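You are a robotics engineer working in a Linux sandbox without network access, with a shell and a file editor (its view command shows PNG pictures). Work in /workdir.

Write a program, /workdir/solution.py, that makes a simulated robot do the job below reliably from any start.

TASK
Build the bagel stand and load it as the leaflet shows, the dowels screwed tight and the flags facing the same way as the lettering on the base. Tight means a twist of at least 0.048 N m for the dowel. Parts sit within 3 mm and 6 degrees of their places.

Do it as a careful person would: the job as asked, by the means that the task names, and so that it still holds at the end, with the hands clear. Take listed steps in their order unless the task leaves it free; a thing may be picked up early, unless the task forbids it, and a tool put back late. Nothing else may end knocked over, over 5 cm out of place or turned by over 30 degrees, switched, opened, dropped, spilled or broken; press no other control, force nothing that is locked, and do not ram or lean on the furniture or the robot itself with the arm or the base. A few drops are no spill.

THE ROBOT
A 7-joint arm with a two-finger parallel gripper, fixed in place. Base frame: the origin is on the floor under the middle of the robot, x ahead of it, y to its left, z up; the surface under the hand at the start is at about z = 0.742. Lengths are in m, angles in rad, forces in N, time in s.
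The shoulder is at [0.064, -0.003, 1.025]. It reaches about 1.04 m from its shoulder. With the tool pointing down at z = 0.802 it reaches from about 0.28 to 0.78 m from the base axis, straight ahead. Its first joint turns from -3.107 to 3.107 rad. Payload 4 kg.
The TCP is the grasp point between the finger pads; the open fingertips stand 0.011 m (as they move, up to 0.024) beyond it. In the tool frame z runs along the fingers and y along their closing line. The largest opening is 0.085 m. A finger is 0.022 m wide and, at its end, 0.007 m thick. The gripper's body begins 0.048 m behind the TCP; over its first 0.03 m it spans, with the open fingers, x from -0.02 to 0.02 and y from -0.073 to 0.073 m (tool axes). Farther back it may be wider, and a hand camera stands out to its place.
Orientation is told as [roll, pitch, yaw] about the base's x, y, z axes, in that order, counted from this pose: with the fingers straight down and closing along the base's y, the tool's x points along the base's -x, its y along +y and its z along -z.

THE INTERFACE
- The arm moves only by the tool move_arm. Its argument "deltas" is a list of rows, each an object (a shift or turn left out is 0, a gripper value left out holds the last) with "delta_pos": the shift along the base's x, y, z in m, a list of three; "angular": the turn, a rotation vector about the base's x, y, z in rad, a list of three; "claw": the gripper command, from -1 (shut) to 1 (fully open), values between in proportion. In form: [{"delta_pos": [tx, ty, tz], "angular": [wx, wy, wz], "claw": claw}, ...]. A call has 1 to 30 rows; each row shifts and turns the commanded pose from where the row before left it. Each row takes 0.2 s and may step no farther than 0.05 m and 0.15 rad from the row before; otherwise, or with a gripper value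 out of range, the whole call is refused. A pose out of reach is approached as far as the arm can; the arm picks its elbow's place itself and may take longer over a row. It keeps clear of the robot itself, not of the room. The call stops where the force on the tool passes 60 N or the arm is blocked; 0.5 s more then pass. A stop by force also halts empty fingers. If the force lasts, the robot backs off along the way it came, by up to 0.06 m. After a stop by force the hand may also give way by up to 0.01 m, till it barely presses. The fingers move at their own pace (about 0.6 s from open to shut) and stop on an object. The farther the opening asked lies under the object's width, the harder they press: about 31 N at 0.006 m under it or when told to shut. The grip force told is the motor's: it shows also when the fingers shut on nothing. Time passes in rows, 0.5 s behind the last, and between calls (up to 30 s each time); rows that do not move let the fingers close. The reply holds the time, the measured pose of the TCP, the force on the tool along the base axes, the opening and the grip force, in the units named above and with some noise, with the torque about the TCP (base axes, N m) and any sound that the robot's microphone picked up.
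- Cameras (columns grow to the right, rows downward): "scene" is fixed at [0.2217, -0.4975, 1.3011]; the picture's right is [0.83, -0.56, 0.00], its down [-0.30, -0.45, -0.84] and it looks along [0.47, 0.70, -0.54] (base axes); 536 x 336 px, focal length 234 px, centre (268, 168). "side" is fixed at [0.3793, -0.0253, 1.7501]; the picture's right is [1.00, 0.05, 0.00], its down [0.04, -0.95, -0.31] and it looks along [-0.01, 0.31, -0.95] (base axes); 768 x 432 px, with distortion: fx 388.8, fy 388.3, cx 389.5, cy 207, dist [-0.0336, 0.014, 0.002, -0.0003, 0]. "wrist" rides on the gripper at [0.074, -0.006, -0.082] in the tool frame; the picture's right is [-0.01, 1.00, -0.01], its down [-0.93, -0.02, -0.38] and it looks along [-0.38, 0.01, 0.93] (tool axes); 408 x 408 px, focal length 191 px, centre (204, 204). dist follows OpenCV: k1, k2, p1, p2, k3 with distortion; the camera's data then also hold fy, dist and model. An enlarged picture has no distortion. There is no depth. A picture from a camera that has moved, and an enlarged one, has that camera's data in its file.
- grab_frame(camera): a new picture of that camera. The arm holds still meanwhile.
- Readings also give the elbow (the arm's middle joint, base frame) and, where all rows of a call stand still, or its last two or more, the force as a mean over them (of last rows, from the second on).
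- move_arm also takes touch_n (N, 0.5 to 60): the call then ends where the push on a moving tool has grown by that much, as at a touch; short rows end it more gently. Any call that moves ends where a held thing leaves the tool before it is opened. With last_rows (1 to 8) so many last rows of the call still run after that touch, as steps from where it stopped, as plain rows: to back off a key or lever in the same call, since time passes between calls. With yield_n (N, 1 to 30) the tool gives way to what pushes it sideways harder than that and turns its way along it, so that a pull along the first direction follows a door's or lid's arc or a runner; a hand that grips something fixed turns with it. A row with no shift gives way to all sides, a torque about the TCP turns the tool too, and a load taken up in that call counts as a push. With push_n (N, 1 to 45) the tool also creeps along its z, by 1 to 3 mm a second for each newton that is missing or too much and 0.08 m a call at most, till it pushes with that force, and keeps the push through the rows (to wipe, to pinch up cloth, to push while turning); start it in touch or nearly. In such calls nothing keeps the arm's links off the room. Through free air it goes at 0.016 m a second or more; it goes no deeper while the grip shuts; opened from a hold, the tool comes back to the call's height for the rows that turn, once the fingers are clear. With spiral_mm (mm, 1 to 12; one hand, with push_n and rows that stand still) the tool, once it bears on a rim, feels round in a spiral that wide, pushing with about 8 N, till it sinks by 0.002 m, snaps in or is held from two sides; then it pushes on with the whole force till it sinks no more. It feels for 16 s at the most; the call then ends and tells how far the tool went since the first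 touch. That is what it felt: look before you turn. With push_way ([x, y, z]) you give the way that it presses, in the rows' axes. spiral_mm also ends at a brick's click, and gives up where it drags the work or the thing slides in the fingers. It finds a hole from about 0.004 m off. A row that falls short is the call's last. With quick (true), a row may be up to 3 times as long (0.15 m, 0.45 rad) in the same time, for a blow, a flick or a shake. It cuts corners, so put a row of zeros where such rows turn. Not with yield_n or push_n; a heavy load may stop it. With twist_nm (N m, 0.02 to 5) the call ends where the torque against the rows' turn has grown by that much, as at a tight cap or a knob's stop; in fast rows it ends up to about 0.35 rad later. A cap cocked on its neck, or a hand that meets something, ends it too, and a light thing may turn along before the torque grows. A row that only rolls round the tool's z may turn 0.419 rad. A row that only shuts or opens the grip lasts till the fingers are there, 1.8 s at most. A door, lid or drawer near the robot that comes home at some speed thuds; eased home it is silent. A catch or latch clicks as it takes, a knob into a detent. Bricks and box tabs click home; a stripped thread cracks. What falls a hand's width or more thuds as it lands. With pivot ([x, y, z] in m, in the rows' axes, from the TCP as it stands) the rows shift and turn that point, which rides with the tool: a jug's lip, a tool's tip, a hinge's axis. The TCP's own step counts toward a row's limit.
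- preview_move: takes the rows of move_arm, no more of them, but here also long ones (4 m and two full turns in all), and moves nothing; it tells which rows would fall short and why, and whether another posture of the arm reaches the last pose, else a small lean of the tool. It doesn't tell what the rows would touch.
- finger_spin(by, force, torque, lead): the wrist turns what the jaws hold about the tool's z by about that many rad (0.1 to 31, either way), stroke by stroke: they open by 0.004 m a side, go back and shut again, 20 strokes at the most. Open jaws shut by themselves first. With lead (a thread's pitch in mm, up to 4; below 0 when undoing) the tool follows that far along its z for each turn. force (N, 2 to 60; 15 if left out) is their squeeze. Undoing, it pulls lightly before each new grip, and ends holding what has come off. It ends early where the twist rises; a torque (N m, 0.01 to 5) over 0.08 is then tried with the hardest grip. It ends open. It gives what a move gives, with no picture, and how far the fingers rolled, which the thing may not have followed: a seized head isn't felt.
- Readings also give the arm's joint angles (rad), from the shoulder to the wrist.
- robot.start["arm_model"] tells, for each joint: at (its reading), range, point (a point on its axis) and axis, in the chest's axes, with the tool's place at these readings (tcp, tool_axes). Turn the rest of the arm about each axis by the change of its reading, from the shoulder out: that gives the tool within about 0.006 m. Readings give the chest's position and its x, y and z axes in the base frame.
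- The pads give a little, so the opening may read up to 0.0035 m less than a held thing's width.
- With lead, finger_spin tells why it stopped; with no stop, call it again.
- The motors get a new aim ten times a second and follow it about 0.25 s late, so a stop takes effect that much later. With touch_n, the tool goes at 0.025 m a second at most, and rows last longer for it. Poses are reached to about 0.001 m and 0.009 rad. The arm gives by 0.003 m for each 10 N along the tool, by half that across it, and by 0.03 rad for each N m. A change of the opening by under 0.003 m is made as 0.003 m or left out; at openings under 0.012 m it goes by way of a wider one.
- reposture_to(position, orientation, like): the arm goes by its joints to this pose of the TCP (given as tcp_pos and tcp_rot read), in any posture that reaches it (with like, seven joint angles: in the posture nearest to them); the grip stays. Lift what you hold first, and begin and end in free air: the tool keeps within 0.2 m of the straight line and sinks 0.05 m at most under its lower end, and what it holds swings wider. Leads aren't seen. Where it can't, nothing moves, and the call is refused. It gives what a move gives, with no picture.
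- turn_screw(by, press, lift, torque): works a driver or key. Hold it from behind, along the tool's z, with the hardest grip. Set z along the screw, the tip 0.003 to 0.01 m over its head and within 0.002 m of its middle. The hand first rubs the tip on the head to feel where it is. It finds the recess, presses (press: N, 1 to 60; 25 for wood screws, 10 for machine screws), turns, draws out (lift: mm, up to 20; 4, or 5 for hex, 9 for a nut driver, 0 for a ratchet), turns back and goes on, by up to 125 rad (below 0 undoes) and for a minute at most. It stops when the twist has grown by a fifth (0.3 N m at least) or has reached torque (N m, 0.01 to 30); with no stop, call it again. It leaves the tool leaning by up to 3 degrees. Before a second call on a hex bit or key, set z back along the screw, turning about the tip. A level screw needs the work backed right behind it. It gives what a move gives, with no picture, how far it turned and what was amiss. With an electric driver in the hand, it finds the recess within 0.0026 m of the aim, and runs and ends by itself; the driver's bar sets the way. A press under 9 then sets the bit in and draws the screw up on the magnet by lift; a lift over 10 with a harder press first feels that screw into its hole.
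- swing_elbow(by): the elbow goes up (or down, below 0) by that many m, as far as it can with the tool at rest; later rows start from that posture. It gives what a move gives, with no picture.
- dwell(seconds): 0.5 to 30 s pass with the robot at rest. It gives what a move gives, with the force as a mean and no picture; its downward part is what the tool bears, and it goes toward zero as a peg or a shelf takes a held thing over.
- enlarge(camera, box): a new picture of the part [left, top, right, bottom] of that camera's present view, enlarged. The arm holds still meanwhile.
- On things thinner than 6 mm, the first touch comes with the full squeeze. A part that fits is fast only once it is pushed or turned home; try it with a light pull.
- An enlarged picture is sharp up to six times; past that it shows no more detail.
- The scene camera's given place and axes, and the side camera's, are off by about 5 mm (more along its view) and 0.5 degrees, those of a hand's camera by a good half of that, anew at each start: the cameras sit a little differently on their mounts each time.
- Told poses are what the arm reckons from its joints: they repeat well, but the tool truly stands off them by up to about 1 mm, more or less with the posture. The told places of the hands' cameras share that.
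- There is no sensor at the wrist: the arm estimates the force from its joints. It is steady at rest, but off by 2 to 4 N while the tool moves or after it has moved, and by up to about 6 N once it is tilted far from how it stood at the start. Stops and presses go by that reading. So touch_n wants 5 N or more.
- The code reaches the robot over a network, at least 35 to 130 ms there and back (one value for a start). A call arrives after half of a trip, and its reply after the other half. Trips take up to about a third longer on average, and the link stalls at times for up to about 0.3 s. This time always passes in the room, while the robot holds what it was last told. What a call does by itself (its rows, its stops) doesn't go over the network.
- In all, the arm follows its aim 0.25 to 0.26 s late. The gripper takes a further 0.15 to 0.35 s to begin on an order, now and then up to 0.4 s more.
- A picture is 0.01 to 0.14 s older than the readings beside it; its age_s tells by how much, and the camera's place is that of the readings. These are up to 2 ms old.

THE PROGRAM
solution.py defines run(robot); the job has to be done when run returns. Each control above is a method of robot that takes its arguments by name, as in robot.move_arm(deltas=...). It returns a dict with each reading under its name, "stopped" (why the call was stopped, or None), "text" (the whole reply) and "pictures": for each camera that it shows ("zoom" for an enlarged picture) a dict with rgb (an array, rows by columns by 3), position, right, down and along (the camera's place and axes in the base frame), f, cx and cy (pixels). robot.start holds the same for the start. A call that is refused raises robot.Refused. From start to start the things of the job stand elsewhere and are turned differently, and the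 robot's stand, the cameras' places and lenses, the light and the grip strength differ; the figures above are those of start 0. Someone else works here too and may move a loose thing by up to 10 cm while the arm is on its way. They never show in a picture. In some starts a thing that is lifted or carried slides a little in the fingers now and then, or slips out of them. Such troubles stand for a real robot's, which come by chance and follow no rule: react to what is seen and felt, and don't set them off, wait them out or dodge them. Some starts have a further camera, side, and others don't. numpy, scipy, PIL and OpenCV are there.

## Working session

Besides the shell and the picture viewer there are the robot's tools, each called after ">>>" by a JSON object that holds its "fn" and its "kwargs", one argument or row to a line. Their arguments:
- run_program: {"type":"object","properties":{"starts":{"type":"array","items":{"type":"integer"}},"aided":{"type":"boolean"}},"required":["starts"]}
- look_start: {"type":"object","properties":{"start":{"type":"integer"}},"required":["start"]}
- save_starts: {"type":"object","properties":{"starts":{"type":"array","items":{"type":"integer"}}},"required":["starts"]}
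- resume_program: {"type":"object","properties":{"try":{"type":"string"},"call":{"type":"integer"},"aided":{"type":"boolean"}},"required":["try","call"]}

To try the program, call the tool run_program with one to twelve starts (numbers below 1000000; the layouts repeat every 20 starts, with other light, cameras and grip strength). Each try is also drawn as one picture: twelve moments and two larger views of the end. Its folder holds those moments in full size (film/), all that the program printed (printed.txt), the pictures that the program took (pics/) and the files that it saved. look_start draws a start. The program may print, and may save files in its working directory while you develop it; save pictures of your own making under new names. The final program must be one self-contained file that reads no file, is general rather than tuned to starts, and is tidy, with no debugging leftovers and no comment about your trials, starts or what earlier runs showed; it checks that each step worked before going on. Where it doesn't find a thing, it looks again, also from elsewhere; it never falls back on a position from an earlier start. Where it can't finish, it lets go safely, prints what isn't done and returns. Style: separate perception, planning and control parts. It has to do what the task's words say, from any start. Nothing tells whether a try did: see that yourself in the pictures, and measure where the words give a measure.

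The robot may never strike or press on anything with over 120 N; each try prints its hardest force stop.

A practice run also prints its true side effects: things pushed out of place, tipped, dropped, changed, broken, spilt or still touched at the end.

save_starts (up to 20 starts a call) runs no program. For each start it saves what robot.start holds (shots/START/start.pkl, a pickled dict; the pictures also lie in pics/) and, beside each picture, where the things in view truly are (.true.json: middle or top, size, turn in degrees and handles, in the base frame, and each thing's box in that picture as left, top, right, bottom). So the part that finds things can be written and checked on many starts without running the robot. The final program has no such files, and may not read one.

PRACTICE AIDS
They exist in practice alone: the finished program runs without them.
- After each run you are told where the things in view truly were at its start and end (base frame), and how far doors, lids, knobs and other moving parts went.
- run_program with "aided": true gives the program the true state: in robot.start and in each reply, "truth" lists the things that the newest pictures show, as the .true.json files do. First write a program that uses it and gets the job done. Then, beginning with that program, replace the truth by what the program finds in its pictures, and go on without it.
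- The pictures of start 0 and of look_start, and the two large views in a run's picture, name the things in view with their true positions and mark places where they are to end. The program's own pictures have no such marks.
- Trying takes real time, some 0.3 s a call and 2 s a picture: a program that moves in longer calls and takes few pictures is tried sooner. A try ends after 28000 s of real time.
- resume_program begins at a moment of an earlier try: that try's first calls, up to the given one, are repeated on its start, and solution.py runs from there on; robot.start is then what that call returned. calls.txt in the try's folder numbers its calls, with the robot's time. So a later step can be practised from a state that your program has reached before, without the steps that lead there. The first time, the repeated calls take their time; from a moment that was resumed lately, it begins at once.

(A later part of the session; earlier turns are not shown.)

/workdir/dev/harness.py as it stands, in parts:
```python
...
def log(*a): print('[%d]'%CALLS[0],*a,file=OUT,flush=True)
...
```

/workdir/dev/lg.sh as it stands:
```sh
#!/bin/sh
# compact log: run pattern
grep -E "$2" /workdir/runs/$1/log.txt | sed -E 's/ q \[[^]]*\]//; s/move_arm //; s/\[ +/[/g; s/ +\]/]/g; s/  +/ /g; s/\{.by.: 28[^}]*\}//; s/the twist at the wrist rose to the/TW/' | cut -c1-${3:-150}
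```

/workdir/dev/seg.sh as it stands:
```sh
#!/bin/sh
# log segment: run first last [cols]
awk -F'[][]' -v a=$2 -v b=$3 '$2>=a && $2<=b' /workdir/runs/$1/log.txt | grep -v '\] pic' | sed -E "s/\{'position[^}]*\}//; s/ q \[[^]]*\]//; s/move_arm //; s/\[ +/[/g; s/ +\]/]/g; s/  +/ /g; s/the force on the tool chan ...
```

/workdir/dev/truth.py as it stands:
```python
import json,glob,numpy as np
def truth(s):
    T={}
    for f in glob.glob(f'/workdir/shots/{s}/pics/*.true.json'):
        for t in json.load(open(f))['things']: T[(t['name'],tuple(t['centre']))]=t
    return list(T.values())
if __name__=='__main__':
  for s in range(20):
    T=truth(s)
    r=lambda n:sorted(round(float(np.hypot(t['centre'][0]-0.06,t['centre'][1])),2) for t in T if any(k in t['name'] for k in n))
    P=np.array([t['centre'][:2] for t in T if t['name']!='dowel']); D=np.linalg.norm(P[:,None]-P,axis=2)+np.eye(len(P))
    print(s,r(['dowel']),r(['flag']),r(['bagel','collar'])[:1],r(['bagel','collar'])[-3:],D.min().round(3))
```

>>> {"fn": "run_program", "kwargs": {
  "starts": [1015,1096,29,1062,1071,1035]
}}

```text
start 1015: the program ran to its end; ended at 1682 s after 698 calls; force stops 0; side effects: none; picture: runs/063_start1015/film.png
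truly, at the start (base frame, m): collar middle [0.628, 0.224, 0.74], turned -24.0 degrees; plain mini bagel middle [0.462, 0.181, 0.743], turned 39.0 degrees; plain mini bagel middle [0.174, 0.345, 0.743], turned -42.0 degrees; plain mini bagel middle [0.177, 0.496, 0.743], turned -82.0 degrees; plain flag middle [0.711, 0.444, 0.757], turned -99.0 degrees; collar middle [0.391, 0.142, 0.74], turned -90.0 degrees; cocoa mini bagel middle [0.443, 0.541, 0.743], turned -65.0 degrees; cocoa mini bagel middle [0.314, 0.298, 0.743], turned -128.0 degrees; green tea flag middle [0.504, 0.5, 0.757], turned 9.0 degrees; collar middle [0.319, 0.555, 0.74], turned -87.0 degrees; green tea mini bagel middle [0.511, 0.082, 0.743], turned -153.0 degrees; green tea mini bagel middle [0.085, 0.536, 0.743], turned 5.0 degrees; green tea mini bagel middle [0.576, 0.275, 0.743], turned -121.0 degrees; cocoa flag middle [0.645, 0.326, 0.757], turned 171.0 degrees; dowel middle [0.272, 0.69, 0.808], turned -132.0 degrees; dowel middle [0.303, 0.657, 0.808], turned -132.0 degrees
truly, at the end (base frame, m): collar middle [0.304, 0.451, 0.769], turned 24.0 degrees; plain mini bagel middle [0.304, 0.452, 0.809], turned 131.0 degrees; plain mini bagel middle [0.304, 0.453, 0.787], turned -101.0 degrees; plain mini bagel middle [0.304, 0.452, 0.831], turned -95.0 degrees; plain flag middle [0.303, 0.452, 0.898], turned -14.0 degrees; collar middle [0.47, 0.409, 0.769], turned -103.0 degrees; cocoa mini bagel middle [0.388, 0.43, 0.787], turned 25.0 degrees; cocoa mini bagel middle [0.388, 0.431, 0.809], turned -159.0 degrees; green tea flag middle [0.388, 0.431, 0.898], turned -14.0 degrees; collar middle [0.387, 0.43, 0.769], turned -56.0 degrees; green tea mini bagel middle [0.471,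 0.408, 0.787], turned -47.0 degrees; green tea mini bagel middle [0.471, 0.409, 0.809], turned -42.0 degrees; green tea mini bagel middle [0.47, 0.409, 0.831], turned -106.0 degrees; cocoa flag middle [0.471, 0.409, 0.898], turned 165.0 degrees; dowel middle [0.47, 0.408, 0.82], turned 85.0 degrees; dowel middle [0.387, 0.43, 0.82], turned 98.0 degrees
The stand is built and loaded.
done 17 cpu 103 [378] SETBACK grasp the part is no longer where it was

start 1096: the program ran to its end; ended at 1725 s after 747 calls; force stops 0; side effects: none; picture: runs/063_start1096/film.png
truly, at the start (base frame, m): collar middle [0.203, 0.468, 0.747], turned 13.0 degrees; plain mini bagel middle [0.502, 0.572, 0.75], turned -3.0 degrees; plain mini bagel middle [0.046, 0.6, 0.75], turned -172.0 degrees; plain mini bagel middle [0.117, 0.546, 0.75], turned 23.0 degrees; plain flag middle [0.663, 0.374, 0.764], turned -29.0 degrees; collar middle [0.11, 0.692, 0.747], turned -109.0 degrees; cocoa mini bagel middle [0.221, 0.625, 0.75], turned 133.0 degrees; cocoa mini bagel middle [0.291, 0.37, 0.75], turned -130.0 degrees; cocoa flag middle [0.644, 0.492, 0.764], turned -45.0 degrees; collar middle [0.581, 0.286, 0.747], turned -125.0 degrees; green tea mini bagel middle [0.562, 0.424, 0.75], turned 129.0 degrees; green tea mini bagel middle [0.489, 0.209, 0.75], turned 24.0 degrees; green tea mini bagel middle [0.51, 0.328, 0.75], turned 83.0 degrees; green tea flag middle [0.389, 0.395, 0.764], turned 47.0 degrees; dowel middle [0.257, 0.802, 0.815], turned -155.0 degrees; dowel middle [0.272, 0.761, 0.815], turned -155.0 degrees
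truly, at the end (base frame, m): collar middle [0.31, 0.589, 0.775], turned -42.0 degrees; plain mini bagel middle [0.309, 0.589, 0.837], turned 3.0 degrees; plain mini bagel middle [0.31, 0.59, 0.816], turned 104.0 degrees; plain mini bagel middle [0.309, 0.59, 0.794], turned -34.0 degrees; plain flag middle [0.309, 0.59, 0.904], turned 141.0 degrees; collar middle [0.441, 0.481, 0.775], turned -147.0 degrees; cocoa mini bagel middle [0.376, 0.536, 0.816], turned -163.0 degrees; cocoa mini bagel middle [0.376, 0.536, 0.794], turned 175.0 degrees; cocoa flag middle [0.376, 0.535, 0.904], turned -40.0 degrees; collar middle [0.375, 0.535, 0.775], turned -79.0 degrees; green tea mini bagel middle [0.441, 0.481, 0.837], turned 151.0 degrees; green tea mini bagel middle [0.441, 0.481, 0.794], turned 104.0 degrees; green tea mini bagel middle [0.441, 0.481, 0.816], turned 88.0 degrees; green tea flag middle [0.441, 0.481, 0.904], turned 141.0 degrees; dowel middle [0.309, 0.59, 0.826], turned 161.0 degrees; dowel middle [0.375, 0.535, 0.826], turned 146.0 degrees
The stand is built and loaded.
done 17 cpu 109 [121] SETBACK fetch no part for the next step is found within the hand's reach; [161] SETBACK fetch no part for the next step is found within the hand's reach; [191] SETBACK fetch no part for the next step is found within the hand's reach

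start 29: the program ran to its end; ended at 1756 s after 762 calls; force stops 0; side effects: none; picture: runs/063_start29/film.png
truly, at the start (base frame, m): collar middle [0.577, 0.13, 0.749], turned 89.0 degrees; plain mini bagel middle [0.653, -0.048, 0.753], turned 16.0 degrees; plain mini bagel middle [0.213, 0.411, 0.753], turned 119.0 degrees; plain mini bagel middle [0.725, 0.25, 0.753], turned 52.0 degrees; plain flag middle [0.87, 0.28, 0.766], turned -89.0 degrees; collar middle [0.363, 0.302, 0.749], turned -161.0 degrees; cocoa mini bagel middle [0.674, 0.056, 0.753], turned -52.0 degrees; cocoa mini bagel middle [0.297, 0.465, 0.753], turned 97.0 degrees; green tea flag middle [0.8, 0.114, 0.766], turned -158.0 degrees; collar middle [0.531, 0.03, 0.749], turned -40.0 degrees; green tea mini bagel middle [0.31, 0.385, 0.753], turned -49.0 degrees; green tea mini bagel middle [0.341, 0.223, 0.753], turned -98.0 degrees; green tea mini bagel middle [0.663, 0.32, 0.753], turned 37.0 degrees; cocoa flag middle [0.445, 0.102, 0.766], turned -67.0 degrees; dowel middle [0.426, 0.614, 0.816], turned 178.0 degrees; dowel middle [0.42, 0.564, 0.816], turned 178.0 degrees
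truly, at the end (base frame, m): collar middle [0.513, 0.224, 0.777], turned 114.0 degrees; plain mini bagel middle [0.439, 0.374, 0.817], turned 58.0 degrees; plain mini bagel middle [0.439, 0.374, 0.795], turned 25.0 degrees; plain mini bagel middle [0.439, 0.373, 0.838], turned 51.0 degrees; plain flag middle [0.439, 0.373, 0.903], turned -64.0 degrees; collar middle [0.438, 0.373, 0.777], turned -119.0 degrees; cocoa mini bagel middle [0.477, 0.299, 0.817], turned -12.0 degrees; cocoa mini bagel middle [0.476, 0.298, 0.795], turned 31.0 degrees; green tea flag middle [0.476, 0.298, 0.903], turned -63.0 degrees; collar middle [0.475, 0.298, 0.777], turned -58.0 degrees; green tea mini bagel middle [0.513, 0.223, 0.817], turned -9.0 degrees; green tea mini bagel middle [0.513, 0.224, 0.795], turned -146.0 degrees; green tea mini bagel middle [0.513, 0.224, 0.838], turned 46.0 degrees; cocoa flag middle [0.513, 0.224, 0.903], turned -63.0 degrees; dowel middle [0.513, 0.224, 0.827], turned 169.0 degrees; dowel middle [0.476, 0.298, 0.827], turned -157.0 degrees
The stand is built and loaded.
done 17 cpu 121 [226] SETBACK grasp the part is no longer where it was; [612] line_up stopped in row 4: the held thing left th  ; [612] SETBACK go the arm stopped on its way (stopped in row 4: the held thing left the tool; the commanded pose is now the measured one); [682] REARRANGE flag True

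start 1062: the program ran to its end; ended at 1537 s after 650 calls; force stops 0; side effects: none; picture: runs/063_start1062/film.png
truly, at the start (base frame, m): collar middle [0.156, 0.401, 0.754], turned 115.0 degrees; plain mini bagel middle [0.131, 0.654, 0.757], turned -62.0 degrees; plain mini bagel middle [0.245, 0.372, 0.757], turned -63.0 degrees; plain mini bagel middle [0.498, 0.415, 0.757], turned 20.0 degrees; plain flag middle [0.467, 0.482, 0.771], turned 157.0 degrees; collar middle [0.073, 0.456, 0.754], turned -65.0 degrees; cocoa mini bagel middle [0.316, 0.655, 0.757], turned -61.0 degrees; cocoa mini bagel middle [0.038, 0.615, 0.757], turned -172.0 degrees; green tea flag middle [0.383, 0.65, 0.771], turned -47.0 degrees; collar middle [0.106, 0.543, 0.754], turned 147.0 degrees; green tea mini bagel middle [0.328, 0.319, 0.757], turned 161.0 degrees; green tea mini bagel middle [0.447, 0.296, 0.757], turned -168.0 degrees; green tea mini bagel middle [0.509, 0.195, 0.757], turned 106.0 degrees; cocoa flag middle [0.433, 0.578, 0.771], turned -131.0 degrees; dowel middle [0.135, 0.775, 0.822], turned -116.0 degrees; dowel middle [0.178, 0.754, 0.822], turned -116.0 degrees
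truly, at the end (base frame, m): collar middle [0.225, 0.526, 0.783], turned 44.0 degrees; plain mini bagel middle [0.224, 0.526, 0.845], turned -78.0 degrees; plain mini bagel middle [0.225, 0.526, 0.801], turned -120.0 degrees; plain mini bagel middle [0.224, 0.527, 0.823], turned 23.0 degrees; plain flag middle [0.224, 0.527, 0.912], turned 150.0 degrees; collar middle [0.299, 0.485, 0.783], turned -137.0 degrees; cocoa mini bagel middle [0.299, 0.486, 0.823], turned -30.0 degrees; cocoa mini bagel middle [0.299, 0.486, 0.801], turned 131.0 degrees; green tea flag middle [0.299, 0.485, 0.912], turned -29.0 degrees; collar middle [0.374, 0.444, 0.783], turned 113.0 degrees; green tea mini bagel middle [0.376, 0.444, 0.801], turned -137.0 degrees; green tea mini bagel middle [0.375, 0.444, 0.823], turned -107.0 degrees; green tea mini bagel middle [0.375, 0.444, 0.845], turned -177.0 degrees; cocoa flag middle [0.375, 0.443, 0.912], turned 150.0 degrees; dowel middle [0.375, 0.443, 0.834], turned -108.0 degrees; dowel middle [0.3, 0.485, 0.834], turned -78.0 degrees
The stand is built and loaded.
done 17 cpu 69 [292] STRAIGHTEN bagel 1.00

start 1071: the program ran to its end; ended at 1690 s after 725 calls; force stops 0; side effects: none; picture: runs/063_start1071/film.png
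truly, at the start (base frame, m): collar middle [0.446, 0.195, 0.746], turned -9.0 degrees; plain mini bagel middle [0.106, 0.465, 0.749], turned 117.0 degrees; plain mini bagel middle [0.192, 0.536, 0.749], turned 108.0 degrees; plain mini bagel middle [0.582, 0.248, 0.749], turned 129.0 degrees; plain flag middle [0.493, 0.423, 0.763], turned -142.0 degrees; collar middle [0.298, 0.269, 0.746], turned -137.0 degrees; cocoa mini bagel middle [0.152, 0.388, 0.749], turned 175.0 degrees; cocoa mini bagel middle [0.462, 0.503, 0.749], turned 80.0 degrees; green tea flag middle [0.788, 0.441, 0.763], turned 18.0 degrees; collar middle [0.547, 0.145, 0.746], turned -107.0 degrees; green tea mini bagel middle [0.377, 0.239, 0.749], turned 91.0 degrees; green tea mini bagel middle [-0.007, 0.494, 0.749], turned 46.0 degrees; green tea mini bagel middle [0.349, 0.557, 0.749], turned 34.0 degrees; cocoa flag middle [0.406, 0.139, 0.763], turned -21.0 degrees; dowel middle [0.209, 0.691, 0.813], turned -147.0 degrees; dowel middle [0.237, 0.647, 0.813], turned -147.0 degrees
truly, at the end (base frame, m): collar middle [0.4, 0.364, 0.774], turned -30.0 degrees; plain mini bagel middle [0.333, 0.416, 0.792], turned 6.0 degrees; plain mini bagel middle [0.333, 0.417, 0.814], turned 39.0 degrees; plain mini bagel middle [0.333, 0.416, 0.836], turned 166.0 degrees; plain flag middle [0.332, 0.416, 0.901], turned -38.0 degrees; collar middle [0.333, 0.416, 0.774], turned -100.0 degrees; cocoa mini bagel middle [0.4, 0.365, 0.792], turned 89.0 degrees; cocoa mini bagel middle [0.401, 0.364, 0.814], turned 131.0 degrees; green tea flag middle [0.4, 0.364, 0.901], turned -37.0 degrees; collar middle [0.466, 0.313, 0.774], turned -40.0 degrees; green tea mini bagel middle [0.466, 0.313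, 0.792], turned 173.0 degrees; green tea mini bagel middle [0.466, 0.312, 0.814], turned -21.0 degrees; green tea mini bagel middle [0.466, 0.313, 0.836], turned 56.0 degrees; cocoa flag middle [0.466, 0.313, 0.901], turned -39.0 degrees; dowel middle [0.466, 0.312, 0.824], turned -174.0 degrees; dowel middle [0.4, 0.364, 0.824], turned -147.0 degrees
The stand is built and loaded.
done 17 cpu 97 [348] SETBACK grasp the part is no longer where it was; [469] STRAIGHTEN bagel 0.70; [670] STRAIGHTEN flag 1.19

start 1035: the program ran to its end; ended at 1490 s after 658 calls; force stops 0; side effects: none; picture: runs/063_start1035/film.png
truly, at the start (base frame, m): collar middle [0.628, 0.224, 0.74], turned -24.0 degrees; plain mini bagel middle [0.462, 0.181, 0.743], turned 39.0 degrees; plain mini bagel middle [0.174, 0.345, 0.743], turned -42.0 degrees; plain mini bagel middle [0.177, 0.496, 0.743], turned -82.0 degrees; plain flag middle [0.711, 0.444, 0.757], turned -99.0 degrees; collar middle [0.391, 0.142, 0.74], turned -90.0 degrees; cocoa mini bagel middle [0.443, 0.541, 0.743], turned -65.0 degrees; cocoa mini bagel middle [0.314, 0.298, 0.743], turned -128.0 degrees; green tea flag middle [0.504, 0.5, 0.757], turned 9.0 degrees; collar middle [0.319, 0.555, 0.74], turned -87.0 degrees; green tea mini bagel middle [0.511, 0.082, 0.743], turned -153.0 degrees; green tea mini bagel middle [0.085, 0.536, 0.743], turned 5.0 degrees; green tea mini bagel middle [0.576, 0.275, 0.743], turned -121.0 degrees; cocoa flag middle [0.645, 0.326, 0.757], turned 171.0 degrees; dowel middle [0.272, 0.69, 0.808], turned -132.0 degrees; dowel middle [0.303, 0.657, 0.808], turned -132.0 degrees
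truly, at the end (base frame, m): collar middle [0.304, 0.448, 0.769], turned 24.0 degrees; plain mini bagel middle [0.303, 0.449, 0.809], turned 41.0 degrees; plain mini bagel middle [0.304, 0.449, 0.787], turned -100.0 degrees; plain mini bagel middle [0.304, 0.448, 0.831], turned -111.0 degrees; plain flag middle [0.303, 0.448, 0.898], turned -13.0 degrees; collar middle [0.471, 0.41, 0.769], turned 8.0 degrees; cocoa mini bagel middle [0.387, 0.429, 0.809], turned 26.0 degrees; cocoa mini bagel middle [0.386, 0.43, 0.787], turned -156.0 degrees; green tea flag middle [0.388, 0.429, 0.898], turned -14.0 degrees; collar middle [0.387, 0.429, 0.769], turned -57.0 degrees; green tea mini bagel middle [0.471, 0.409, 0.787], turned -47.0 degrees; green tea mini bagel middle [0.472, 0.41, 0.809], turned -37.0 degrees; green tea mini bagel middle [0.471, 0.41, 0.831], turned -104.0 degrees; cocoa flag middle [0.472, 0.41, 0.898], turned 167.0 degrees; dowel middle [0.471, 0.409, 0.82], turned 86.0 degrees; dowel middle [0.387, 0.429, 0.82], turned 101.0 degrees
The stand is built and loaded.
done 17 cpu 84 [230] SETBACK take the part isn't in the hand
```

```bash
cd /workdir && dev/lg.sh 063_start1096 'NOTE|LOOSE|CHOSE|STRAYS|STATE' 260 | head -40; dev/seg.sh 063_start1096 105 122 | cut -c1-200
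```

```text
[34] LOOSE [('beech', 1.0), ('brown', 1.0), ('brown', 1.0), ('white', 0.99), ('lime', 0.99), ('lime', 0.98), ('lime', 0.98), ('white', 0.95), ('golden', 0.95), ('white', 0.95), ('red', 0.95), ('golden', 0.95), ('golden', 0.94), ('yellow', 0.9), ('green', 0.82)
[39] STATE saved 0
[49] CHOSE dowel beech [0.2583 0.7982 0.8844] m 0.98 tilt 0.06 lean 0.42 w 0.011 op 0.032 skew 0.0
[79] STATE saved 1
[89] CHOSE dowel beech [0.2676 0.7585 0.8846] m 1.00 tilt 0.05 lean 0.42 w 0.011 op 0.032 skew 0.0
[121] STATE saved 2
[121] NOTE SETBACK fetch no part for the next step is found within the hand's reach
[136] LOOSE [('brown', 1.0), ('brown', 0.99), ('lime', 0.99), ('lime', 0.98), ('white', 0.98), ('lime', 0.98), ('white', 0.96), ('golden', 0.95), ('white', 0.95), ('golden', 0.95), ('red', 0.93), ('golden', 0.92), ('yellow', 0.92), ('green', 0.82), ('beech', 0
[155] STRAYS [('beech', '0.90', [0.208, 0.701, 0.933], 156)]
[161] STRAYS [('beech', '0.86', [0.299, 0.71, 0.811], 14)]
[161] NOTE SETBACK fetch no part for the next step is found within the hand's reach
[176] LOOSE [('brown', 1.0), ('brown', 0.99), ('white', 0.99), ('lime', 0.98), ('lime', 0.98), ('lime', 0.98), ('white', 0.96), ('golden', 0.95), ('red', 0.95), ('white', 0.94), ('golden', 0.93), ('golden', 0.93), ('yellow', 0.92), ('green', 0.9), ('beech', 0.
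[182] STRAYS [('beech', '0.87', [0.298, 0.709, 0.814], 11)]
[191] STRAYS [('beech', '0.78', [0.334, 0.698, 0.906], 142)]
[191] NOTE SETBACK fetch no part for the next step is found within the hand's reach
[206] LOOSE [('brown', 1.0), ('brown', 1.0), ('lime', 1.0), ('white', 0.99), ('lime', 0.99), ('lime', 0.98), ('white', 0.96), ('white', 0.94), ('golden', 0.94), ('green', 0.94), ('golden', 0.93), ('golden', 0.93), ('yellow', 0.9), ('red', 0.9), ('beech', 0.78)
[214] STRAYS [('beech', '0.75', [0.305, 0.708, 0.821], 13)]
[220] STRAYS [('beech', '0.89', [0.297, 0.709, 0.814], 11)]
[226] CHOSE dowel beech [0.3001 0.6952 0.8824] m 0.89 tilt 0.20 lean 0.25 w 0.011 op 0.032 skew 0.0
[255] STATE saved 3
[265] CHOSE collar white [0.203 0.4668 0.7469] m 0.98 tilt 0.00 lean 0.65 w 0.051 op 0.065 skew 0.0
[282] STATE saved 4
[292] CHOSE collar white [0.5808 0.2857 0.7474] m 0.95 tilt 0.00 lean 0.65 w 0.051 op 0.065 skew 0.0
[311] STATE saved 5
[321] CHOSE collar white [0.1096 0.6919 0.747] m 1.00 tilt 0.00 lean 0.65 w 0.051 op 0.065 skew 0.0
[344] STATE saved 6
[356] CHOSE bagel brown [0.2907 0.3697 0.7498] m 1.00 tilt 0.00 lean 0.65 w 0.056 op 0.070 skew 0.0
[375] STATE saved 7
[398] CHOSE bagel lime [0.4883 0.2087 0.7499] m 1.00 tilt 0.00 lean 0.65 w 0.056 op 0.070 skew 0.0
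[420] STATE saved 8
[447] CHOSE bagel golden [0.1165 0.5457 0.75] m 0.97 tilt 0.00 lean 0.65 w 0.056 op 0.070 skew 0.0
[464] STATE saved 9
[493] CHOSE bagel lime [0.5095 0.3279 0.75] m 1.00 tilt 0.00 lean 0.65 w 0.056 op 0.070 skew 0.0
[514] STATE saved 10
[533] CHOSE bagel golden [0.0458 0.5995 0.75] m 0.93 tilt 0.00 lean 0.65 w 0.056 op 0.070 skew 0.0
[551] STATE saved 11
[572] CHOSE bagel brown [0.2213 0.6243 0.7498] m 1.00 tilt 0.00 lean 0.65 w 0.056 op 0.070 skew 0.0
[592] STATE saved 12
[617] CHOSE bagel lime [0.5619 0.4241 0.7499] m 1.00 tilt 0.00 lean 0.65 w 0.056 op 0.070 skew 0.0
[633] STATE saved 13
[105] tighten 2 t305 [0.3744 0.535 0.9395] F [-2.7 -2.9 -2.2] op 0.0356 0.0N 
[106] fit tighten dowel beech m 1.00 d [0. 0.4 0.] rot [-0.1 -0. -0.] [0.3749 0.5352 0.9]
[107] tighten 11 {'touch_n': 7} t308 [0.3744 0.5349 0.8904] F [-0.7 -3.4 0.8] op 0.0356 0.1N 
[108] finger_spin tighten 0 {'by': 28, 'force': 15, 'torque': 0.07, 'lead': 1.0} t372 [0.3748 0.5357 0.8885] F [-2.6 -2. -0.7] op 
[109] finger_spin tighten 0 {'by': 28, 'force': 15, 'torque': 0.07, 'lead': 1.0} t436 [0.3749 0.5345 0.8873] F [-1. -2.4 0.2] op 0
[110] finger_spin tighten 0 {'by': 28, 'force': 15, 'torque': 0.07, 'lead': 1.0} t447 [0.3747 0.5345 0.8873] F [-0.3 -3.9 -0.2] op
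[111] tighten 2 t448 [0.3748 0.5345 0.8873] F [-0.1 -3.9 -0.2] op 0.0304 0.1N 
[112] tighten 4 t450 [0.3746 0.5346 0.9379] F [-0.9 -2.9 0.3] op 0.0304 0.2N 
[113] inspect 3 t451 [0.3744 0.5348 0.9671] F [0.2 -3.9 -2.2] op 0.0304 0.0N 
[114] reposture_to inspect 0 t454 [0.2809 0.5437 0.9581] F [0.6 -3.8 0.5] op 0.0304 0.0N 
[115] reposture_to inspect 0 t457 [0.216 0.4635 0.9678] F [-0.9 1.9 0.1] op 0.0304 0.0N 
[116] inspect 2 t458 [0.2173 0.4628 0.9421] F [-2.7 -3.1 1.5] op 0.0304 0.2N 
[118] inspect 2 t459 [0.2173 0.4633 0.9729] F [0.6 -1.7 -1.6] op 0.0304 0.1N 
[119] reposture_to inspect 0 t464 [0.4394 0.3724 0.9719] F [-2.1 -0.9 0.5] op 0.0304 0.1N 
[120] inspect 2 t465 [0.4392 0.371 0.9425] F [-1.5 -1.3 -0.3] op 0.0304 0.0N 
[121] fit inspect dowel beech m 1.00 d [-0.4 0.6 0.2] rot [-0.1 -0. -0.] [0.3744 0.5354 0.8962]
[121] MISFIT beech dowel on the middle 0.02
[121] STATE saved 2
[121] NOTE SETBACK fetch no part for the next step is found within the hand's reach
[122] reposture_to overview 0 t472 [0.499 0.2318 1.1033] F [0. -2.6 -1.3] op 0.0304 0.1N 
```

```bash
cd /workdir && grep LOOSE runs/063_start1096/log.txt | sed 's/np.float64//g' | rev | cut -c1-110 | rev; dev/seg.sh 063_start1096 39 50 | cut -c1-160;  dev/seg.sh 063_start1096 79 89 | cut -c1-160; grep ' pic ' runs/063_start1096/log.txt | awk '{printf "%s%s ",$1,$4}' | cut -c1-2200; cat dev/pics.py; cat dev/data.py
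```

```text
[39] STATE saved 0
[40] reposture_to revisit 0 t63 [0.3175 0.6382 0.9317] F [0.6 -0.8 -0.7] op 0.0852 0.1N 
[42] reposture_to revisit 0 t65 [0.158 0.7537 0.9639] F [-0.7 -2.2 0.3] op 0.0852 0.1N 
[44] grasp 2 t68 [0.1564 0.7544 0.9646] F [-0.8 -2.5 0.] op 0.0316 0.0N 
[45] reposture_to grasp 0 t72 [0.2585 0.7958 0.9253] F [-1.9 -2.6 -0.1] op 0.0316 0.0N 
[46] fit grasp dowel beech m 1.00 d [0.1 -0.1 0.] rot [0. 0. -3.1] [0.2584 0.798 0.8844]
[47] grasp 2 t73 [0.259 0.7954 0.9153] F [-2.1 -1.1 -0.9] op 0.0316 0.0N 
[48] grasp 11 {'touch_n': 7} t75 [0.2593 0.7955 0.8752] F [-0.1 -0.2 1.4] op 0.0316 0.7N 
[49] grasp 2 t77 [0.2592 0.7955 0.8755] F [-0.3 0. 1.3] op 0.0112 56.3N 
[49] CHOSE dowel beech [0.2583 0.7982 0.8844] m 0.98 tilt 0.06 lean 0.42 w 0.011 op 0.032 skew 0.0
[50] take 7 t79 [0.259 0.7959 0.9254] F [-1. -1.1 -0.8] op 0.0112 56.1N 
[79] fit inspect dowel beech m 0.97 d [-0.4 0.3 1.8] rot [-0.2 -0.1 -0.] [0.3082 0.5894 0.8978]
[79] MISFIT beech dowel on the left 0.04
[79] STATE saved 1
[80] reposture_to revisit 0 t268 [0.2048 0.5998 0.9309] F [-0.2 -1.6 -1.2] op 0.0304 0.2N 
[82] reposture_to revisit 0 t272 [0.3536 0.6862 0.9707] F [-1.1 -3. -2.1] op 0.0304 0.0N 
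[84] grasp 2 t274 [0.3537 0.6863 0.9712] F [-0.9 -3.3 -2.2] op 0.0304 0.1N 
[85] reposture_to grasp 0 t276 [0.263 0.7568 0.9249] F [0. -3. -1.2] op 0.0304 0.0N 
[86] fit grasp dowel beech m 1.00 d [0.1 -0. 0.] rot [0. 0. -1.9] [0.2678 0.7584 0.8846]
[87] grasp 2 t277 [0.266 0.7567 0.917] F [-0.4 -2.7 -0.5] op 0.0304 0.1N 
[88] grasp 12 {'touch_n': 7} t280 [0.2667 0.7556 0.8747] F [-0.4 -0.8 0.] op 0.0304 0.1N 
[89] grasp 2 t282 [0.266 0.7559 0.875] F [-0.7 -1.9 1.] op 0.0112 51.7N 
[89] CHOSE dowel beech [0.2676 0.7585 0.8846] m 1.00 tilt 0.05 lean 0.42 w 0.011 op 0.032 skew 0.0
[3]search_base [4]search_base [5]sight_holes [6]sight_holes [7]sight_holes [9]sight_holes [10]sight_holes [11]sight_holes [13]sight_holes [14]sight_holes [15]sight_holes [17]sight_holes [18]sight_holes [19]sight_holes [21]overview [22]overview [24]overview [25]overview [27]overview [28]overview [30]overview [31]overview [33]overview [34]overview [36]find_front [39]find_front [41]revisit [43]revisit [46]grasp [54]line_up [56]measure_load [66]tighten [76]inspect [79]inspect [81]revisit [83]revisit [86]grasp [94]line_up [96]measure_load [106]tighten [117]inspect [121]inspect [123]overview [124]overview [126]overview [127]overview [129]overview [130]overview [132]overview [133]overview [135]overview [136]overview [139]revisit [141]revisit [143]search [145]search [147]search [150]examine [153]examine [155]examine [157]examine [159]examine [161]examine [163]overview [164]overview [166]overview [167]overview [169]overview [170]overview [172]overview [173]overview [175]overview [176]overview [178]examine [180]examine [182]examine [185]examine [189]examine [191]examine [193]overview [194]overview [196]overview [197]overview [199]overview [200]overview [202]overview [203]overview [205]overview [206]overview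 [208]examine [211]examine [214]examine [216]examine [218]examine [220]examine [223]grasp [231]line_up [233]measure_load [242]tighten [252]inspect [255]inspect [257]revisit [262]grasp [269]line_up [271]measure_load [280]inspect [282]inspect [284]revisit [289]grasp [297]line_up [299]measure_load [308]inspect [311]inspect [314]revisit [318]grasp [326]line_up [328]measure_load [339]inspect [344]inspect [346]revisit [351]grasp [360]line_up [362]measure_load [371]inspect [375]inspect [377]revisit [382]grasp [402]line_up [404]measure_load [415]inspect [420]inspect [423]revisit [428]grasp [451]line_up [453]measure_load [462]inspect [464]inspect [466]revisit [471]grasp [497]line_up [499]measure_load [509]inspect [514]inspect [516]revisit [520]grasp [538]line_up [540]measure_load [549]inspect [551]inspect [553]revisit [557]grasp [578]line_up [580]measure_load [589]inspect [592]inspect [596]revisit [600]grasp [622]line_up [624]measure_load [631]inspect [633]inspect [635]revisit [
# usage: pics.py COLS SIZE RUN:call,call-call ...
import sys; sys.path.insert(0,'/workdir/dev')
from data import *
g=[]
for a in sys.argv[3:]:
    r,cs=a.split(':'); L,x,s=load(r); C=set()
    for c in cs.split(','): q=c.split('-'); C|=set(range(int(q[0]),int(q[-1])+1))
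    for l in L:
        if l['call'] in C:
            im=cv2.resize(l['rgb'][:,:,::-1],(int(sys.argv[2]),)*2,interpolation=cv2.INTER_AREA); cv2.putText(im,'%d %s'%(l['call'],l['tag']),(2,12),0,0.42,(255,0,0),1); g.append(im)
sheet(g,int(sys.argv[1]))
import glob,pickle,sys,numpy as np,types,os
sys.path.insert(0,'/workdir/dev')
from truth import truth
def source(files='/workdir/src/[1-4]_*.py'):
    m=types.ModuleType('S'); sys.modules['S']=m
    txt=''.join(open(f).read() for f in sorted(glob.glob(files)))
    open('/tmp/S.py','w').write(txt)
    exec(compile(txt,'/tmp/S.py','exec'),m.__dict__); return m
S=source()
RUNS=sorted(glob.glob('/workdir/runs/01[789]_start*'),key=lambda r:int(r.split('start')[-1])%20)
def view(l,me=None,cast=None):
    hand=[S.apply(l['H'],p) for p in S.finger_pieces(l['opening'])+[S.PALM]]
    v=S.View(l,l['me'] if me is None else me,l['cast'] if cast is None else cast,hand); v.tag=l['tag']; return v
def load(r):
    if not r.startswith('/'): r='/workdir/runs/'+r
    return pickle.load(open(r+'/d.pkl','rb')),pickle.load(open(r+'/x.pkl','rb')),int(r.split('start')[-1])
NAMES={'collar':('collar','white'),'dowel':('dowel','beech'),'plain mini bagel':('bagel','golden'),'cocoa mini bagel':('bagel','brown'),'green tea mini bagel':('bagel','lime'),'plain flag':('flag','yellow'),'cocoa flag':('flag','red'),'green tea flag':('flag','green')}
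import cv2
def crop(v,things,size=240,text='',margin=1.35,col=[(0,0,255),(255,0,0),(0,160,0)]):
    p=v.project(things[0].points); c=(p.min(0)+p.max(0))/2; h=np.ptp(p,axis=0).max()*margin/2
    if h>204: c,h=np.array([203.5,203.5]),204
    k=size/(2*h)
    M=np.array([[k,0,-(c[0]-h)*k],[0,k,-(c[1]-h)*k]])
    im=cv2.warpAffine(np.clip(v.picture['rgb']/v.cast,0,255).astype(np.uint8)[:,:,::-1].copy(),M,(size,size),flags=cv2.INTER_CUBIC)
    for t,cl in zip(things,col*9):
        pts=S.outline(t,v)[0]
        for q in v.project(pts): cv2.circle(im,tuple(np.round((q-c+h)*k*4).astype(int).tolist()),3,cl,-1,cv2.LINE_AA,2)
    cv2.putText(im,text,(2,12),0,0.42,(255,0,0),1); return im
def sheet(g,n,path='/workdir/v/a.png'):
    g=list(g)
    while len(g)%n: g.append(g[0]*0)
    cv2.imwrite(path,np.vstack([np.hstack(g[i:i+n]) for i in range(0,len(g),n)]))bash: rev: command not found
bash: rev: command not found
```

```bash
cd /workdir && python3 dev/pics.py 5 380 063_start1096:27,28,30,31,33,41,43,81,83,139,141,157,159,161,218; python3 - <<'E'
for l in open('/workdir/runs/063_start1096/log.txt'):
    if 'LOOSE' in l: print(l[:6],l[-100:].strip())
E
sed -n 1,420p src/2_perception.py
```

```text
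[34] L white', 0.95), ('red', 0.95), ('golden', 0.95), ('golden', 0.94), ('yellow', 0.9), ('green', 0.82)]
[136]  olden', 0.95), ('red', 0.93), ('golden', 0.92), ('yellow', 0.92), ('green', 0.82), ('beech', 0.57)]
[176]  ite', 0.94), ('golden', 0.93), ('golden', 0.93), ('yellow', 0.92), ('green', 0.9), ('beech', 0.86)]
[206]  'green', 0.94), ('golden', 0.93), ('golden', 0.93), ('yellow', 0.9), ('red', 0.9), ('beech', 0.78)]


# ====================================================================== perception

# Colour classes: least and most hue (degrees), least saturation, least and most value.
COLOURS = dict(wood=(0, 52, 0.30, 0.05, 0.80), beech=(18, 56, 0.22, 0.15, 9),
               golden=(24, 58, 0.25, 0.25, 9), brown=(-25, 32, 0.22, 0.04, 0.62),
               lime=(56, 102, 0.28, 0.15, 9), yellow=(26, 60, 0.40, 0.22, 9),
               red=(-35, 19, 0.42, 0.16, 9), green=(96, 170, 0.34, 0.08, 0.80))
# Over this level a picture is burnt out, and there these colours fade to a pale, pure yellow.
BURNT_OUT, GLARING_COLOURS = 248, ("beech", "golden", "yellow")
KIT_COLOURS = dict(dowel=("beech",), collar=("white",), bagel=("golden", "brown", "lime"),
                   flag=("yellow", "red", "green"))
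MAP_CELL = 0.002
FAIR_MATCH, SURE_MATCH = 0.55, 0.72
# How much of a thing's outline, and of its colour, a good picture shows.
USUAL_SHARES = dict(base=(0.95, 0.85), dowel=(0.85, 0.9), collar=(0.9, 0.85), bagel=(0.88, 0.9),
                    flag=(1.0, 0.55))


def told_pose(picture):
    axes = np.column_stack([picture[name] for name in ("right", "down", "along")])
    return pose_of(picture["position"], turn(turn_vector(axes)))


def hull_of(pixels):
    """Indices of the pixels on their convex hull, in order."""
    return cv2.convexHull(pixels.astype(np.float32), returnPoints=False)[:, 0]


def paint_hulls(size, clouds):
    mask = np.zeros(size, np.uint8)
    for pixels in clouds:
        polygon = np.clip(pixels[hull_of(pixels)], -3e4, 3e4)
        cv2.fillConvexPoly(mask, np.round(polygon).astype(np.int32), 1)
    return mask


def sample(image, pixels):
    """Values of an image at fractional pixels; zero outside of it."""
    grid = pixels.reshape(len(pixels), -1, 2).astype(np.float32)
    values = cv2.remap(image, grid, None, cv2.INTER_LINEAR)
    return values.reshape(pixels.shape[:-1] + image.shape[2:])


def paper_colour(rgb):
    """The colour cast of a picture, from its palest pixels that are not burnt out."""
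    pixels = rgb.reshape(-1, 3).astype(np.float32)
    pixels = pixels[pixels.max(1) <= max(BURNT_OUT, np.percentile(pixels.max(1), 10))]
    pale = np.median(pixels[pixels.min(1) >= np.percentile(pixels.min(1), 75)], axis=0) + 1
    return pale / pale.mean()


class View:
    """A picture of the hand's camera, with its true pose and the region that the hand hides."""

    def __init__(self, picture, mount_error, cast, hand_pieces):
        self.picture, self.cast = picture, cast
        self.pose = told_pose(picture) @ mount_error
        self.eye, self.f = self.pose[:3, 3], picture["f"]
        self.centre = np.array([picture["cx"], picture["cy"]]) - 0.5
        self.free = np.pad(np.ones(np.subtract(picture["rgb"].shape[:2], 2), np.float32), 1)
        self._hide(hand_pieces)
        self._masks, self._boards = {}, []

    def _hide(self, pieces):
        hidden = paint_hulls(self.free.shape, [self.project(piece) for piece in pieces])
        margin = 2 * int(0.006 * self.f) + 3
        self.free = self.free * (1 - cv2.dilate(hidden, np.ones((margin, margin))))

    def without(self, things):
        """The same view with the regions of these things left out."""
        view = copy.copy(self)
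        view._hide([piece for thing in things for piece in thing.pieces])
        return view

    def screened_by(self, boards):
        """The same view, which doesn't see behind these boards, whatever is drawn on them."""
        view = copy.copy(self)
        view._boards = [board.solids[0] for board in boards]
        return view

    def moved(self, shift):
        """The same picture, taken to be from a place that is shifted."""
        view = copy.copy(self)
        view.pose, view.eye = shifted(self.pose, shift), self.eye + shift
        return view

    def unshaded(self):
        """The same view, with edges only where the colour changes and not where the light does."""
        view = copy.copy(self)
        view.hsv, view.rgb = self.hsv, self.rgb / (self.rgb.mean(axis=2, keepdims=True) + 0.1)
        return view

    @cached_property
    def rgb(self):
        balanced = self.picture["rgb"] / (255 * self.cast)
        return cv2.GaussianBlur(balanced.astype(np.float32), (0, 0), 0.7)

    @cached_property
    def hsv(self):
        """Hue from -90 to 270 degrees, saturation, and value against the picture's white."""
        capped = np.minimum(self.rgb, np.float32(1 / self.cast.max()))  # keeps glare neutral
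        hue, saturation, value = cv2.split(cv2.cvtColor(capped, cv2.COLOR_RGB2HSV))
        white = max(np.percentile(self.rgb.min(axis=2), 90), 0.6)
        return (hue + 90) % 360 - 90, saturation, value / np.float32(white)

    def mask(self, colour):
        if colour not in self._masks:
            hue, saturation, value = self.hsv
            if colour == "white":
                found = (saturation < 0.2) & (value > 0.4)
            else:
                first, last, strong, dark, light = COLOURS[colour]
                found = ((hue > first) & (hue < last) & (saturation > strong)
                         & (value > dark) & (value < light))
                glaring = (self.picture["rgb"][..., 0] > BURNT_OUT) & (np.abs(hue - 55) < 10)
                found = np.where(glaring & (saturation > 0.13), colour in GLARING_COLOURS, found)
            self._masks[colour] = found.astype(np.float32)
        return self._masks[colour]

    def project(self, points):
        local = (points - self.eye) @ self.pose[:3, :3]
        return self.centre + self.f * local[..., :2] / np.maximum(local[..., 2:], 0.004)

    def rays(self, pixels):
        flat = (np.asarray(pixels, float) - self.centre) / self.f
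        return unit(flat @ self.pose[:3, :2].T + self.pose[:3, 2])

    def on_level(self, pixels, z):
        rays = self.rays(pixels)
        return self.eye + rays * (z - self.eye[2]) / rays[..., 2:]

    def sees(self, points):
        seen, rays = sample(self.free, self.project(points)) > 0.99, points - self.eye
        for board in self._boards:
            normal = board.pose[:3, 2]
            crossing = np.clip((board.pose[:3, 3] - self.eye) @ normal / (rays @ normal), 0, 1)
            seen &= board.distance(self.eye + crossing[..., None] * rays) > 0
        return seen

    def pixel_size(self, point):
        return max((point - self.eye) @ self.pose[:3, 2], 0.02) / self.f


# ---- Fitting a shape's outline to the edges in pictures.

def stations_round(loop, spacing):
    """Fractional indices along a closed convex line. They crowd at bends, so that ends count."""
    sides = np.diff(loop, axis=0)
    lengths, headings = norm(sides, axis=1), bearing(sides.T)
    bends = np.abs(wrap(headings - np.roll(headings, 1)))
    way = np.append(0, np.cumsum(lengths + 0.06 * lengths.sum() * (bends + np.roll(bends, -1))))
    count = max(int(lengths.sum() / spacing), 4)
    return np.interp((np.arange(count) + 0.5) * way[-1] / count, way, np.arange(len(way)))


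def outline(thing, view, count=110):
    """Points along the outline that the view shows of a thing, with their outward normals."""
    pieces = thing.pieces
    from_above = apply(inverse(thing.pose), view.eye)[2] > thing.shape.points[:, 2].max()
    rims = [apply(thing.pose, rim) for rim in thing.shape.rims if from_above]
    pixels = view.project(thing.points)
    origin, zoom = pixels.min(axis=0), 400 / max(np.ptp(pixels, axis=0).max(), 1)

    def drawn(points):
        return (view.project(points) - origin) * zoom + 10

    def border(cloud):
        flat = drawn(cloud)
        order = hull_of(flat)
        order = np.append(order, order[0])
        loop = cloud[order]
        place = stations_round(flat[order], 1200 / count)
        a, b = loop[place.astype(int)], loop[np.minimum(place.astype(int) + 1, len(loop) - 1)]
        points = a + (b - a) * (place % 1)[:, None]
        normals = unit(np.cross(a - view.eye, b - a))
        return points, normals * np.sign(np.sum(normals * (points - cloud.mean(0)), 1))[:, None]

    points, normals = map(np.vstack, zip(*map(border, pieces)))
    body = paint_hulls((420, 420), [drawn(piece) for piece in pieces])
    outward = unit(drawn(points + 0.001 * normals) - drawn(points))
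    bare = sample(body, drawn(points) + 2 * outward) == 0
    points, normals = map(np.vstack, zip((points[bare], normals[bare]), *map(border, rims)))
    exposed = points[:, 2] > thing.hidden_under
    seen = exposed & view.sees(points + 0.001 * normals) & view.sees(points - 0.001 * normals)
    return points[seen], normals[seen], seen.sum() / max(exposed.sum(), 20)


def edges_across(view, points, normals, reach, keep=4):
    """For each point, the offsets along its normal and the weights of the strongest edges."""
    step = max(0.6 * view.pixel_size(points.mean(axis=0)), reach / 30)
    offsets = step * np.arange(-int(reach / step) - 4, int(reach / step) + 5)
    lines = points[:, None] + offsets[:, None] * normals[:, None]
    along = unit(np.cross(normals, points - view.eye))[:, None] * max(step, 0.0004)
    colours = sum(sample(view.rgb, view.project(lines + k * along)) for k in (-1, 0, 1)) / 3
    visible = view.sees(lines)
    change = norm(colours[:, 2:] - colours[:, :-2], axis=2) * visible[:, 2:] * visible[:, :-2]
    before, middle, after = change[:, :-2], change[:, 1:-1], change[:, 2:]
    peaks = middle * ((middle > before) & (middle >= after))
    between = 0.5 * (after - before) / np.maximum(2 * middle - before - after, 1e-6)
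    best = np.argsort(-peaks, axis=1)[:, :keep]
    strength = np.take_along_axis(peaks, best, 1)
    places = np.take_along_axis(offsets[2:-2] + step * np.clip(between, -1, 1), best, 1)
    grain = np.clip(3.5 * np.percentile(middle[middle > 0], 25) if middle.any() else 0, 0.02, 0.06)
    clear = strength ** 3 / (strength ** 3 + grain ** 3)
    return places, clear * (0.6 + 0.4 * strength / np.maximum(strength[:, :1], 1e-6))


def slack(shift=0.0, rise=0.0, tilt=0.0, yaw=0.0):
    """How far a guessed pose may be off: spreads of its shift and turn in the base's axes."""
    return np.diag([shift, shift, rise, tilt, tilt, yaw])


def edge_evidence(thing, views, spread, share):
    """Outline points' sensitivities to a change of pose, their edges and their precision."""
    found = []
    for view in views:
        points, normals, seen = outline(thing, view)
        if seen < 0.15:
            continue
        gains = np.hstack([normals, np.cross(points - thing.position, normals)]) @ spread
        precision = max(0.0003, 0.6 * view.pixel_size(thing.position))
        reach = 3 * precision + 2.5 * share * np.percentile(norm(gains, axis=1), 90)
        found.append((gains, *edges_across(view, points, normals, reach),
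                      np.full(len(points), precision)))
    return [np.concatenate(column) for column in zip(*found)]


def snap_to_edges(evidence, moved, share, tries):
    """The change of pose, in units of its spread, that lays the outline on most edges."""
    gains, places, weights, precision = evidence
    change = np.random.default_rng(0).normal(size=(tries, gains.shape[1])) * share
    change[0] = 0
    blur = 0.5 * share * np.median(norm(gains, axis=1))
    trust = min(1.0, 60 / len(gains))
    for fade in (1, 0.7, 0.5, 0.3, 0.2, 0.1, 0, 0, 0):
        width = np.hypot(precision, fade * blur)
        misses = places - (change @ gains.T)[..., None]
        pull = weights * np.exp(-0.5 * (misses / width[:, None]) ** 2)
        total = pull.sum(axis=2)
        aim = (pull * places).sum(axis=2) / np.maximum(total, 1e-9)
        weighted = (trust * total / (total + 0.2) / width ** 2)[:, None] * gains.T
        change = np.linalg.solve(weighted @ gains + np.eye(gains.shape[1]),
                                 weighted @ aim[..., None] - moved[:, None])[..., 0]
    merit = pull.max(axis=2).mean(axis=1) - 0.004 * np.sum((moved + change) ** 2, axis=1)
    return change[np.argmax(merit)]


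def edge_share(thing, view, points, normals):
    """The share of these outline points that lie on an edge of the picture.

    A bagel's round side may fade into the background, so the end of its colour counts too.
    """
    pixel = view.pixel_size(thing.position)
    near = 0.0007 + 0.7 * pixel
    places, weights = edges_across(view, points, normals, 3 * near, keep=3)
    on_edge = (weights * np.exp(-0.5 * (places / near) ** 4)).max(axis=1)
    if thing.kind == "bagel":
        inside, outside = [sample(view.mask(thing.colour), view.project(points + step * normals))
                           for step in (-0.0005 - 2 * pixel, 0.0005 + 2 * pixel)]
        on_edge = np.maximum(on_edge, 0.8 * inside * (1 - outside))
    return on_edge.mean()


def colour_share(thing, view):
    """The share of a thing's silhouette that has its colour."""
    floor = [-np.inf, -np.inf, thing.hidden_under]
    body = paint_hulls(view.free.shape, [view.project(np.maximum(p, floor)) for p in thing.pieces])
    depth = cv2.distanceTransform(body, cv2.DIST_L2, 3) * view.free
    core = depth > min(2 + 0.0007 / view.pixel_size(thing.position), 0.6 * depth.max())
    return view.mask(thing.colour)[core].sum() / max(core.sum(), 1)


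def evenness(ring, view):
    """1 where a ring's face changes gently all the way round, 0 where it has holes or print."""
    side = np.sign((view.eye - ring.position) @ ring.pose[:3, 2])
    radius = (ring.shape.bore + ring.shape.solids[0].half[0]) / 2
    crest = apply(ring.pose, circle(radius, side * ring.shape.height / 2, 48))
    light, seen = sample(view.rgb, view.project(crest)).max(axis=1) + 0.1, view.sees(crest)
    jumps = np.abs(light - np.roll(light, 2)) * (seen & np.roll(seen, 2)) / light.max()
    return np.interp(np.percentile(jumps, 88), [0.2, 0.45], [1, 0])


def match_of(thing, views):
    """0 to 1: how well the views bear out a thing's outline and colour."""
    usual_edges, usual_colour = USUAL_SHARES[thing.kind]
    merits, weights = [], []
    for view in views:
        points, normals, seen = outline(thing, view)
        if seen > 0.15:
            merits.append(min(1.0, edge_share(thing, view, points, normals) / usual_edges)
                          * min(1.0, colour_share(thing, view) / usual_colour)
                          * (evenness(thing, view) if thing.is_ring else 1))
            weights.append(seen)
    return float(np.dot(merits, weights) / max(sum(weights), 0.3))


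def fit(guess, views, spread):
    """The thing moved from its guessed pose to where the views show it, with its match."""
    thing, moved = guess, np.zeros(spread.shape[1])
    for share, tries in ((1.0, 40), (0.35, 12), (0.1, 1)):
        evidence = edge_evidence(thing, views, spread, share)
        if not evidence:
            return replace(guess, match=0.0)
        change = snap_to_edges(evidence, moved, share, tries)
        moved, step = moved + change, spread @ change
        thing = thing.at(pose_of(thing.position + step[:3], turn(step[3:]) @ thing.pose[:3, :3]))
    return replace(thing, match=match_of(thing, views))


def fit_held(guess, view, hand):
    """A thing between the fingers, which may have slid along the pads and turned between them.

    Of all but a ring, the fingers hide and shade too much to tell its height or its colour.
    """
    across, fits = hand[:3, 1], []
    for shift, tilt in ((0.002, 0.015), (0.004, 0.06), (0.006, 0.15)):
        spread = np.zeros((6, 5))
        spread[:3, :3] = np.column_stack([shift * np.cross(UP, across), 0.001 * across,
                                          0.75 * shift * guess.is_ring * UP])
        spread[3:, 3:] = np.column_stack([tilt * across,
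                                          0.03 * (guess.kind == "flag") * guess.pose[:3, 2]])
        seen = fit(guess, [view], spread)
        if seen.match and not seen.is_ring:
            seen = replace(seen, match=edge_share(seen, view, *outline(seen, view)[:2]))
        fits.append(seen)
        if seen.match > 0.87:
            break
    return max(fits, key=lambda thing: thing.match - 0.03 * fits.index(thing))


def anchored(view, post):
    """The view, shifted so that it shows a post exactly where that is taken to be."""
    seen = fit(post, [view], np.vstack([0.002 * view.pose[:3, :2], np.zeros((3, 2))]))
    return view.moved(post.position - seen.position) if seen.match > FAIR_MATCH else view


def fit_seated(seat, post, views):
    """A part near its seat, measured so that the errors of the camera's place don't count.

    A ring is measured against its post. Other parts have no play, so a small shift isn't real.
    """
    if seat.is_ring:
        bare = replace(post, hidden_under=seat.points[:, 2].max() + 0.003)
        views = [anchored(view, bare).without([bare]) for view in views]
    seen = fit(seat, views, slack(0.002, 0.002, 0.03, 0.1 * (seat.kind == "flag")))
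    if not seat.is_ring and norm(seen.position - seat.position) < 0.005:
        return seen.at(pose_of(seat.position, seen.pose[:3, :3]))
    return seen


# ---- Finding things without a guess.

class TableMap:
    """Several views laid over one another on level planes round a point of the table."""

    def __init__(self, views, middle, radius, cell=MAP_CELL):
        self.views, self.cell = views, cell
        self.corner, self.size = middle[:2] - radius, int(2 * radius / cell)
        self._layers = {}

    def lay_out(self, view, image, z):
        plane = np.array([[self.cell, 0, self.corner[0]], [0, self.cell, self.corner[1]],
                          [0, 0, z]]) - np.outer(view.eye, UP)
        lens = np.array([[view.f, 0, view.centre[0]], [0, view.f, view.centre[1]], UP])
        return cv2.warpPerspective(image, lens @ view.pose[:3, :3].T @ plane, (self.size,) * 2,
                                   flags=cv2.INTER_LINEAR | cv2.WARP_INVERSE_MAP)

    def blend(self, images, z):
        """The mean and the least of what the views show at each cell of a level."""
        seen = np.array([self.lay_out(view, view.free, z) > 0.99 for view in self.views])
        values = np.array([self.lay_out(*pair, z) for pair in zip(self.views, images)])
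        mean = (values * seen).sum(axis=0) / np.maximum(seen.sum(axis=0), 1)
        return mean.astype(np.float32), np.where(seen, values, np.float32(1)).min(axis=0)

    def layer(self, colour, z):
        key = colour, round(z, 3)
        if key not in self._layers:
            self._layers[key] = self.blend([view.mask(colour) for view in self.views], z)
        return self._layers[key]

    def stencil(self, thing, z):
        """Which cells round the origin a thing fills at a level, and which lie just outside."""
        half = int((norm(thing.points[:, :2], axis=1).max() + 0.014) / self.cell)
        x, y = np.meshgrid(*[np.arange(-half, half + 1) * self.cell] * 2)
        cells = np.dstack([x, y, np.full_like(x, z)])
        gap = np.min([solid.distance(cells) for solid in thing.solids], axis=0)
        bore = np.hypot(x, y) - thing.shape.bore if thing.is_ring else np.ones_like(x)
        areas = [(gap < 0.0003) & (bore > 0.002), (gap > 0.005) & (gap < 0.012), bore < -0.0025]
        return [(area / area.sum()).astype(np.float32) for area in areas if area.any()]

    def likeness(self, thing, z):
        """For each cell, how well the thing's section at a level fits when it stands there."""
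        inside, *outside = self.stencil(thing, z)
        mean, least = self.layer(thing.colour, z)
        filled = cv2.filter2D(mean, -1, inside)
        if thing.colour == "white":
            light = self.blend([view.hsv[2] for view in self.views], z)[0]
            face, hole = cv2.filter2D(light, -1, inside), cv2.filter2D(light, -1, outside[1])
            uneven = np.sqrt(np.abs(cv2.filter2D(light ** 2, -1, inside) - face ** 2))
            return filled * np.tanh(4 * (face - hole - 2 * uneven)) * (face > 0.75)
        return filled - np.mean([cv2.filter2D(least, -1, area) for area in outside], axis=0)

    def candidates(self, thing, levels, yaws, most, least=0.35):
        """The likeliest places for a thing that is given as it would rest over the origin."""
        turned = [thing.at(upright((0, 0, 0), yaw) @ thing.pose) for yaw in yaws]
        scores = np.array([np.mean([self.likeness(t, z) for z in levels], axis=0) for t in turned])
        best = scores.max(axis=0)
        peaks = np.argwhere((best == maximum_filter(best, int(0.04 / self.cell))) & (best > least))
        found = []
        for row, column in sorted(peaks, key=lambda cell: -best[tuple(cell)]):
            guess = turned[np.argmax(scores[:, row, column])]
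            shift = np.append(self.corner + self.cell * np.array([column, row]), 0)
            guess = replace(guess, pose=shifted(guess.pose, shift), match=best[row, column])
            if all(level_distance(guess.pose, other.pose) > 0.02 for other in found):
                found.append(guess)
            if len(found) == most:
                break
        return found
```

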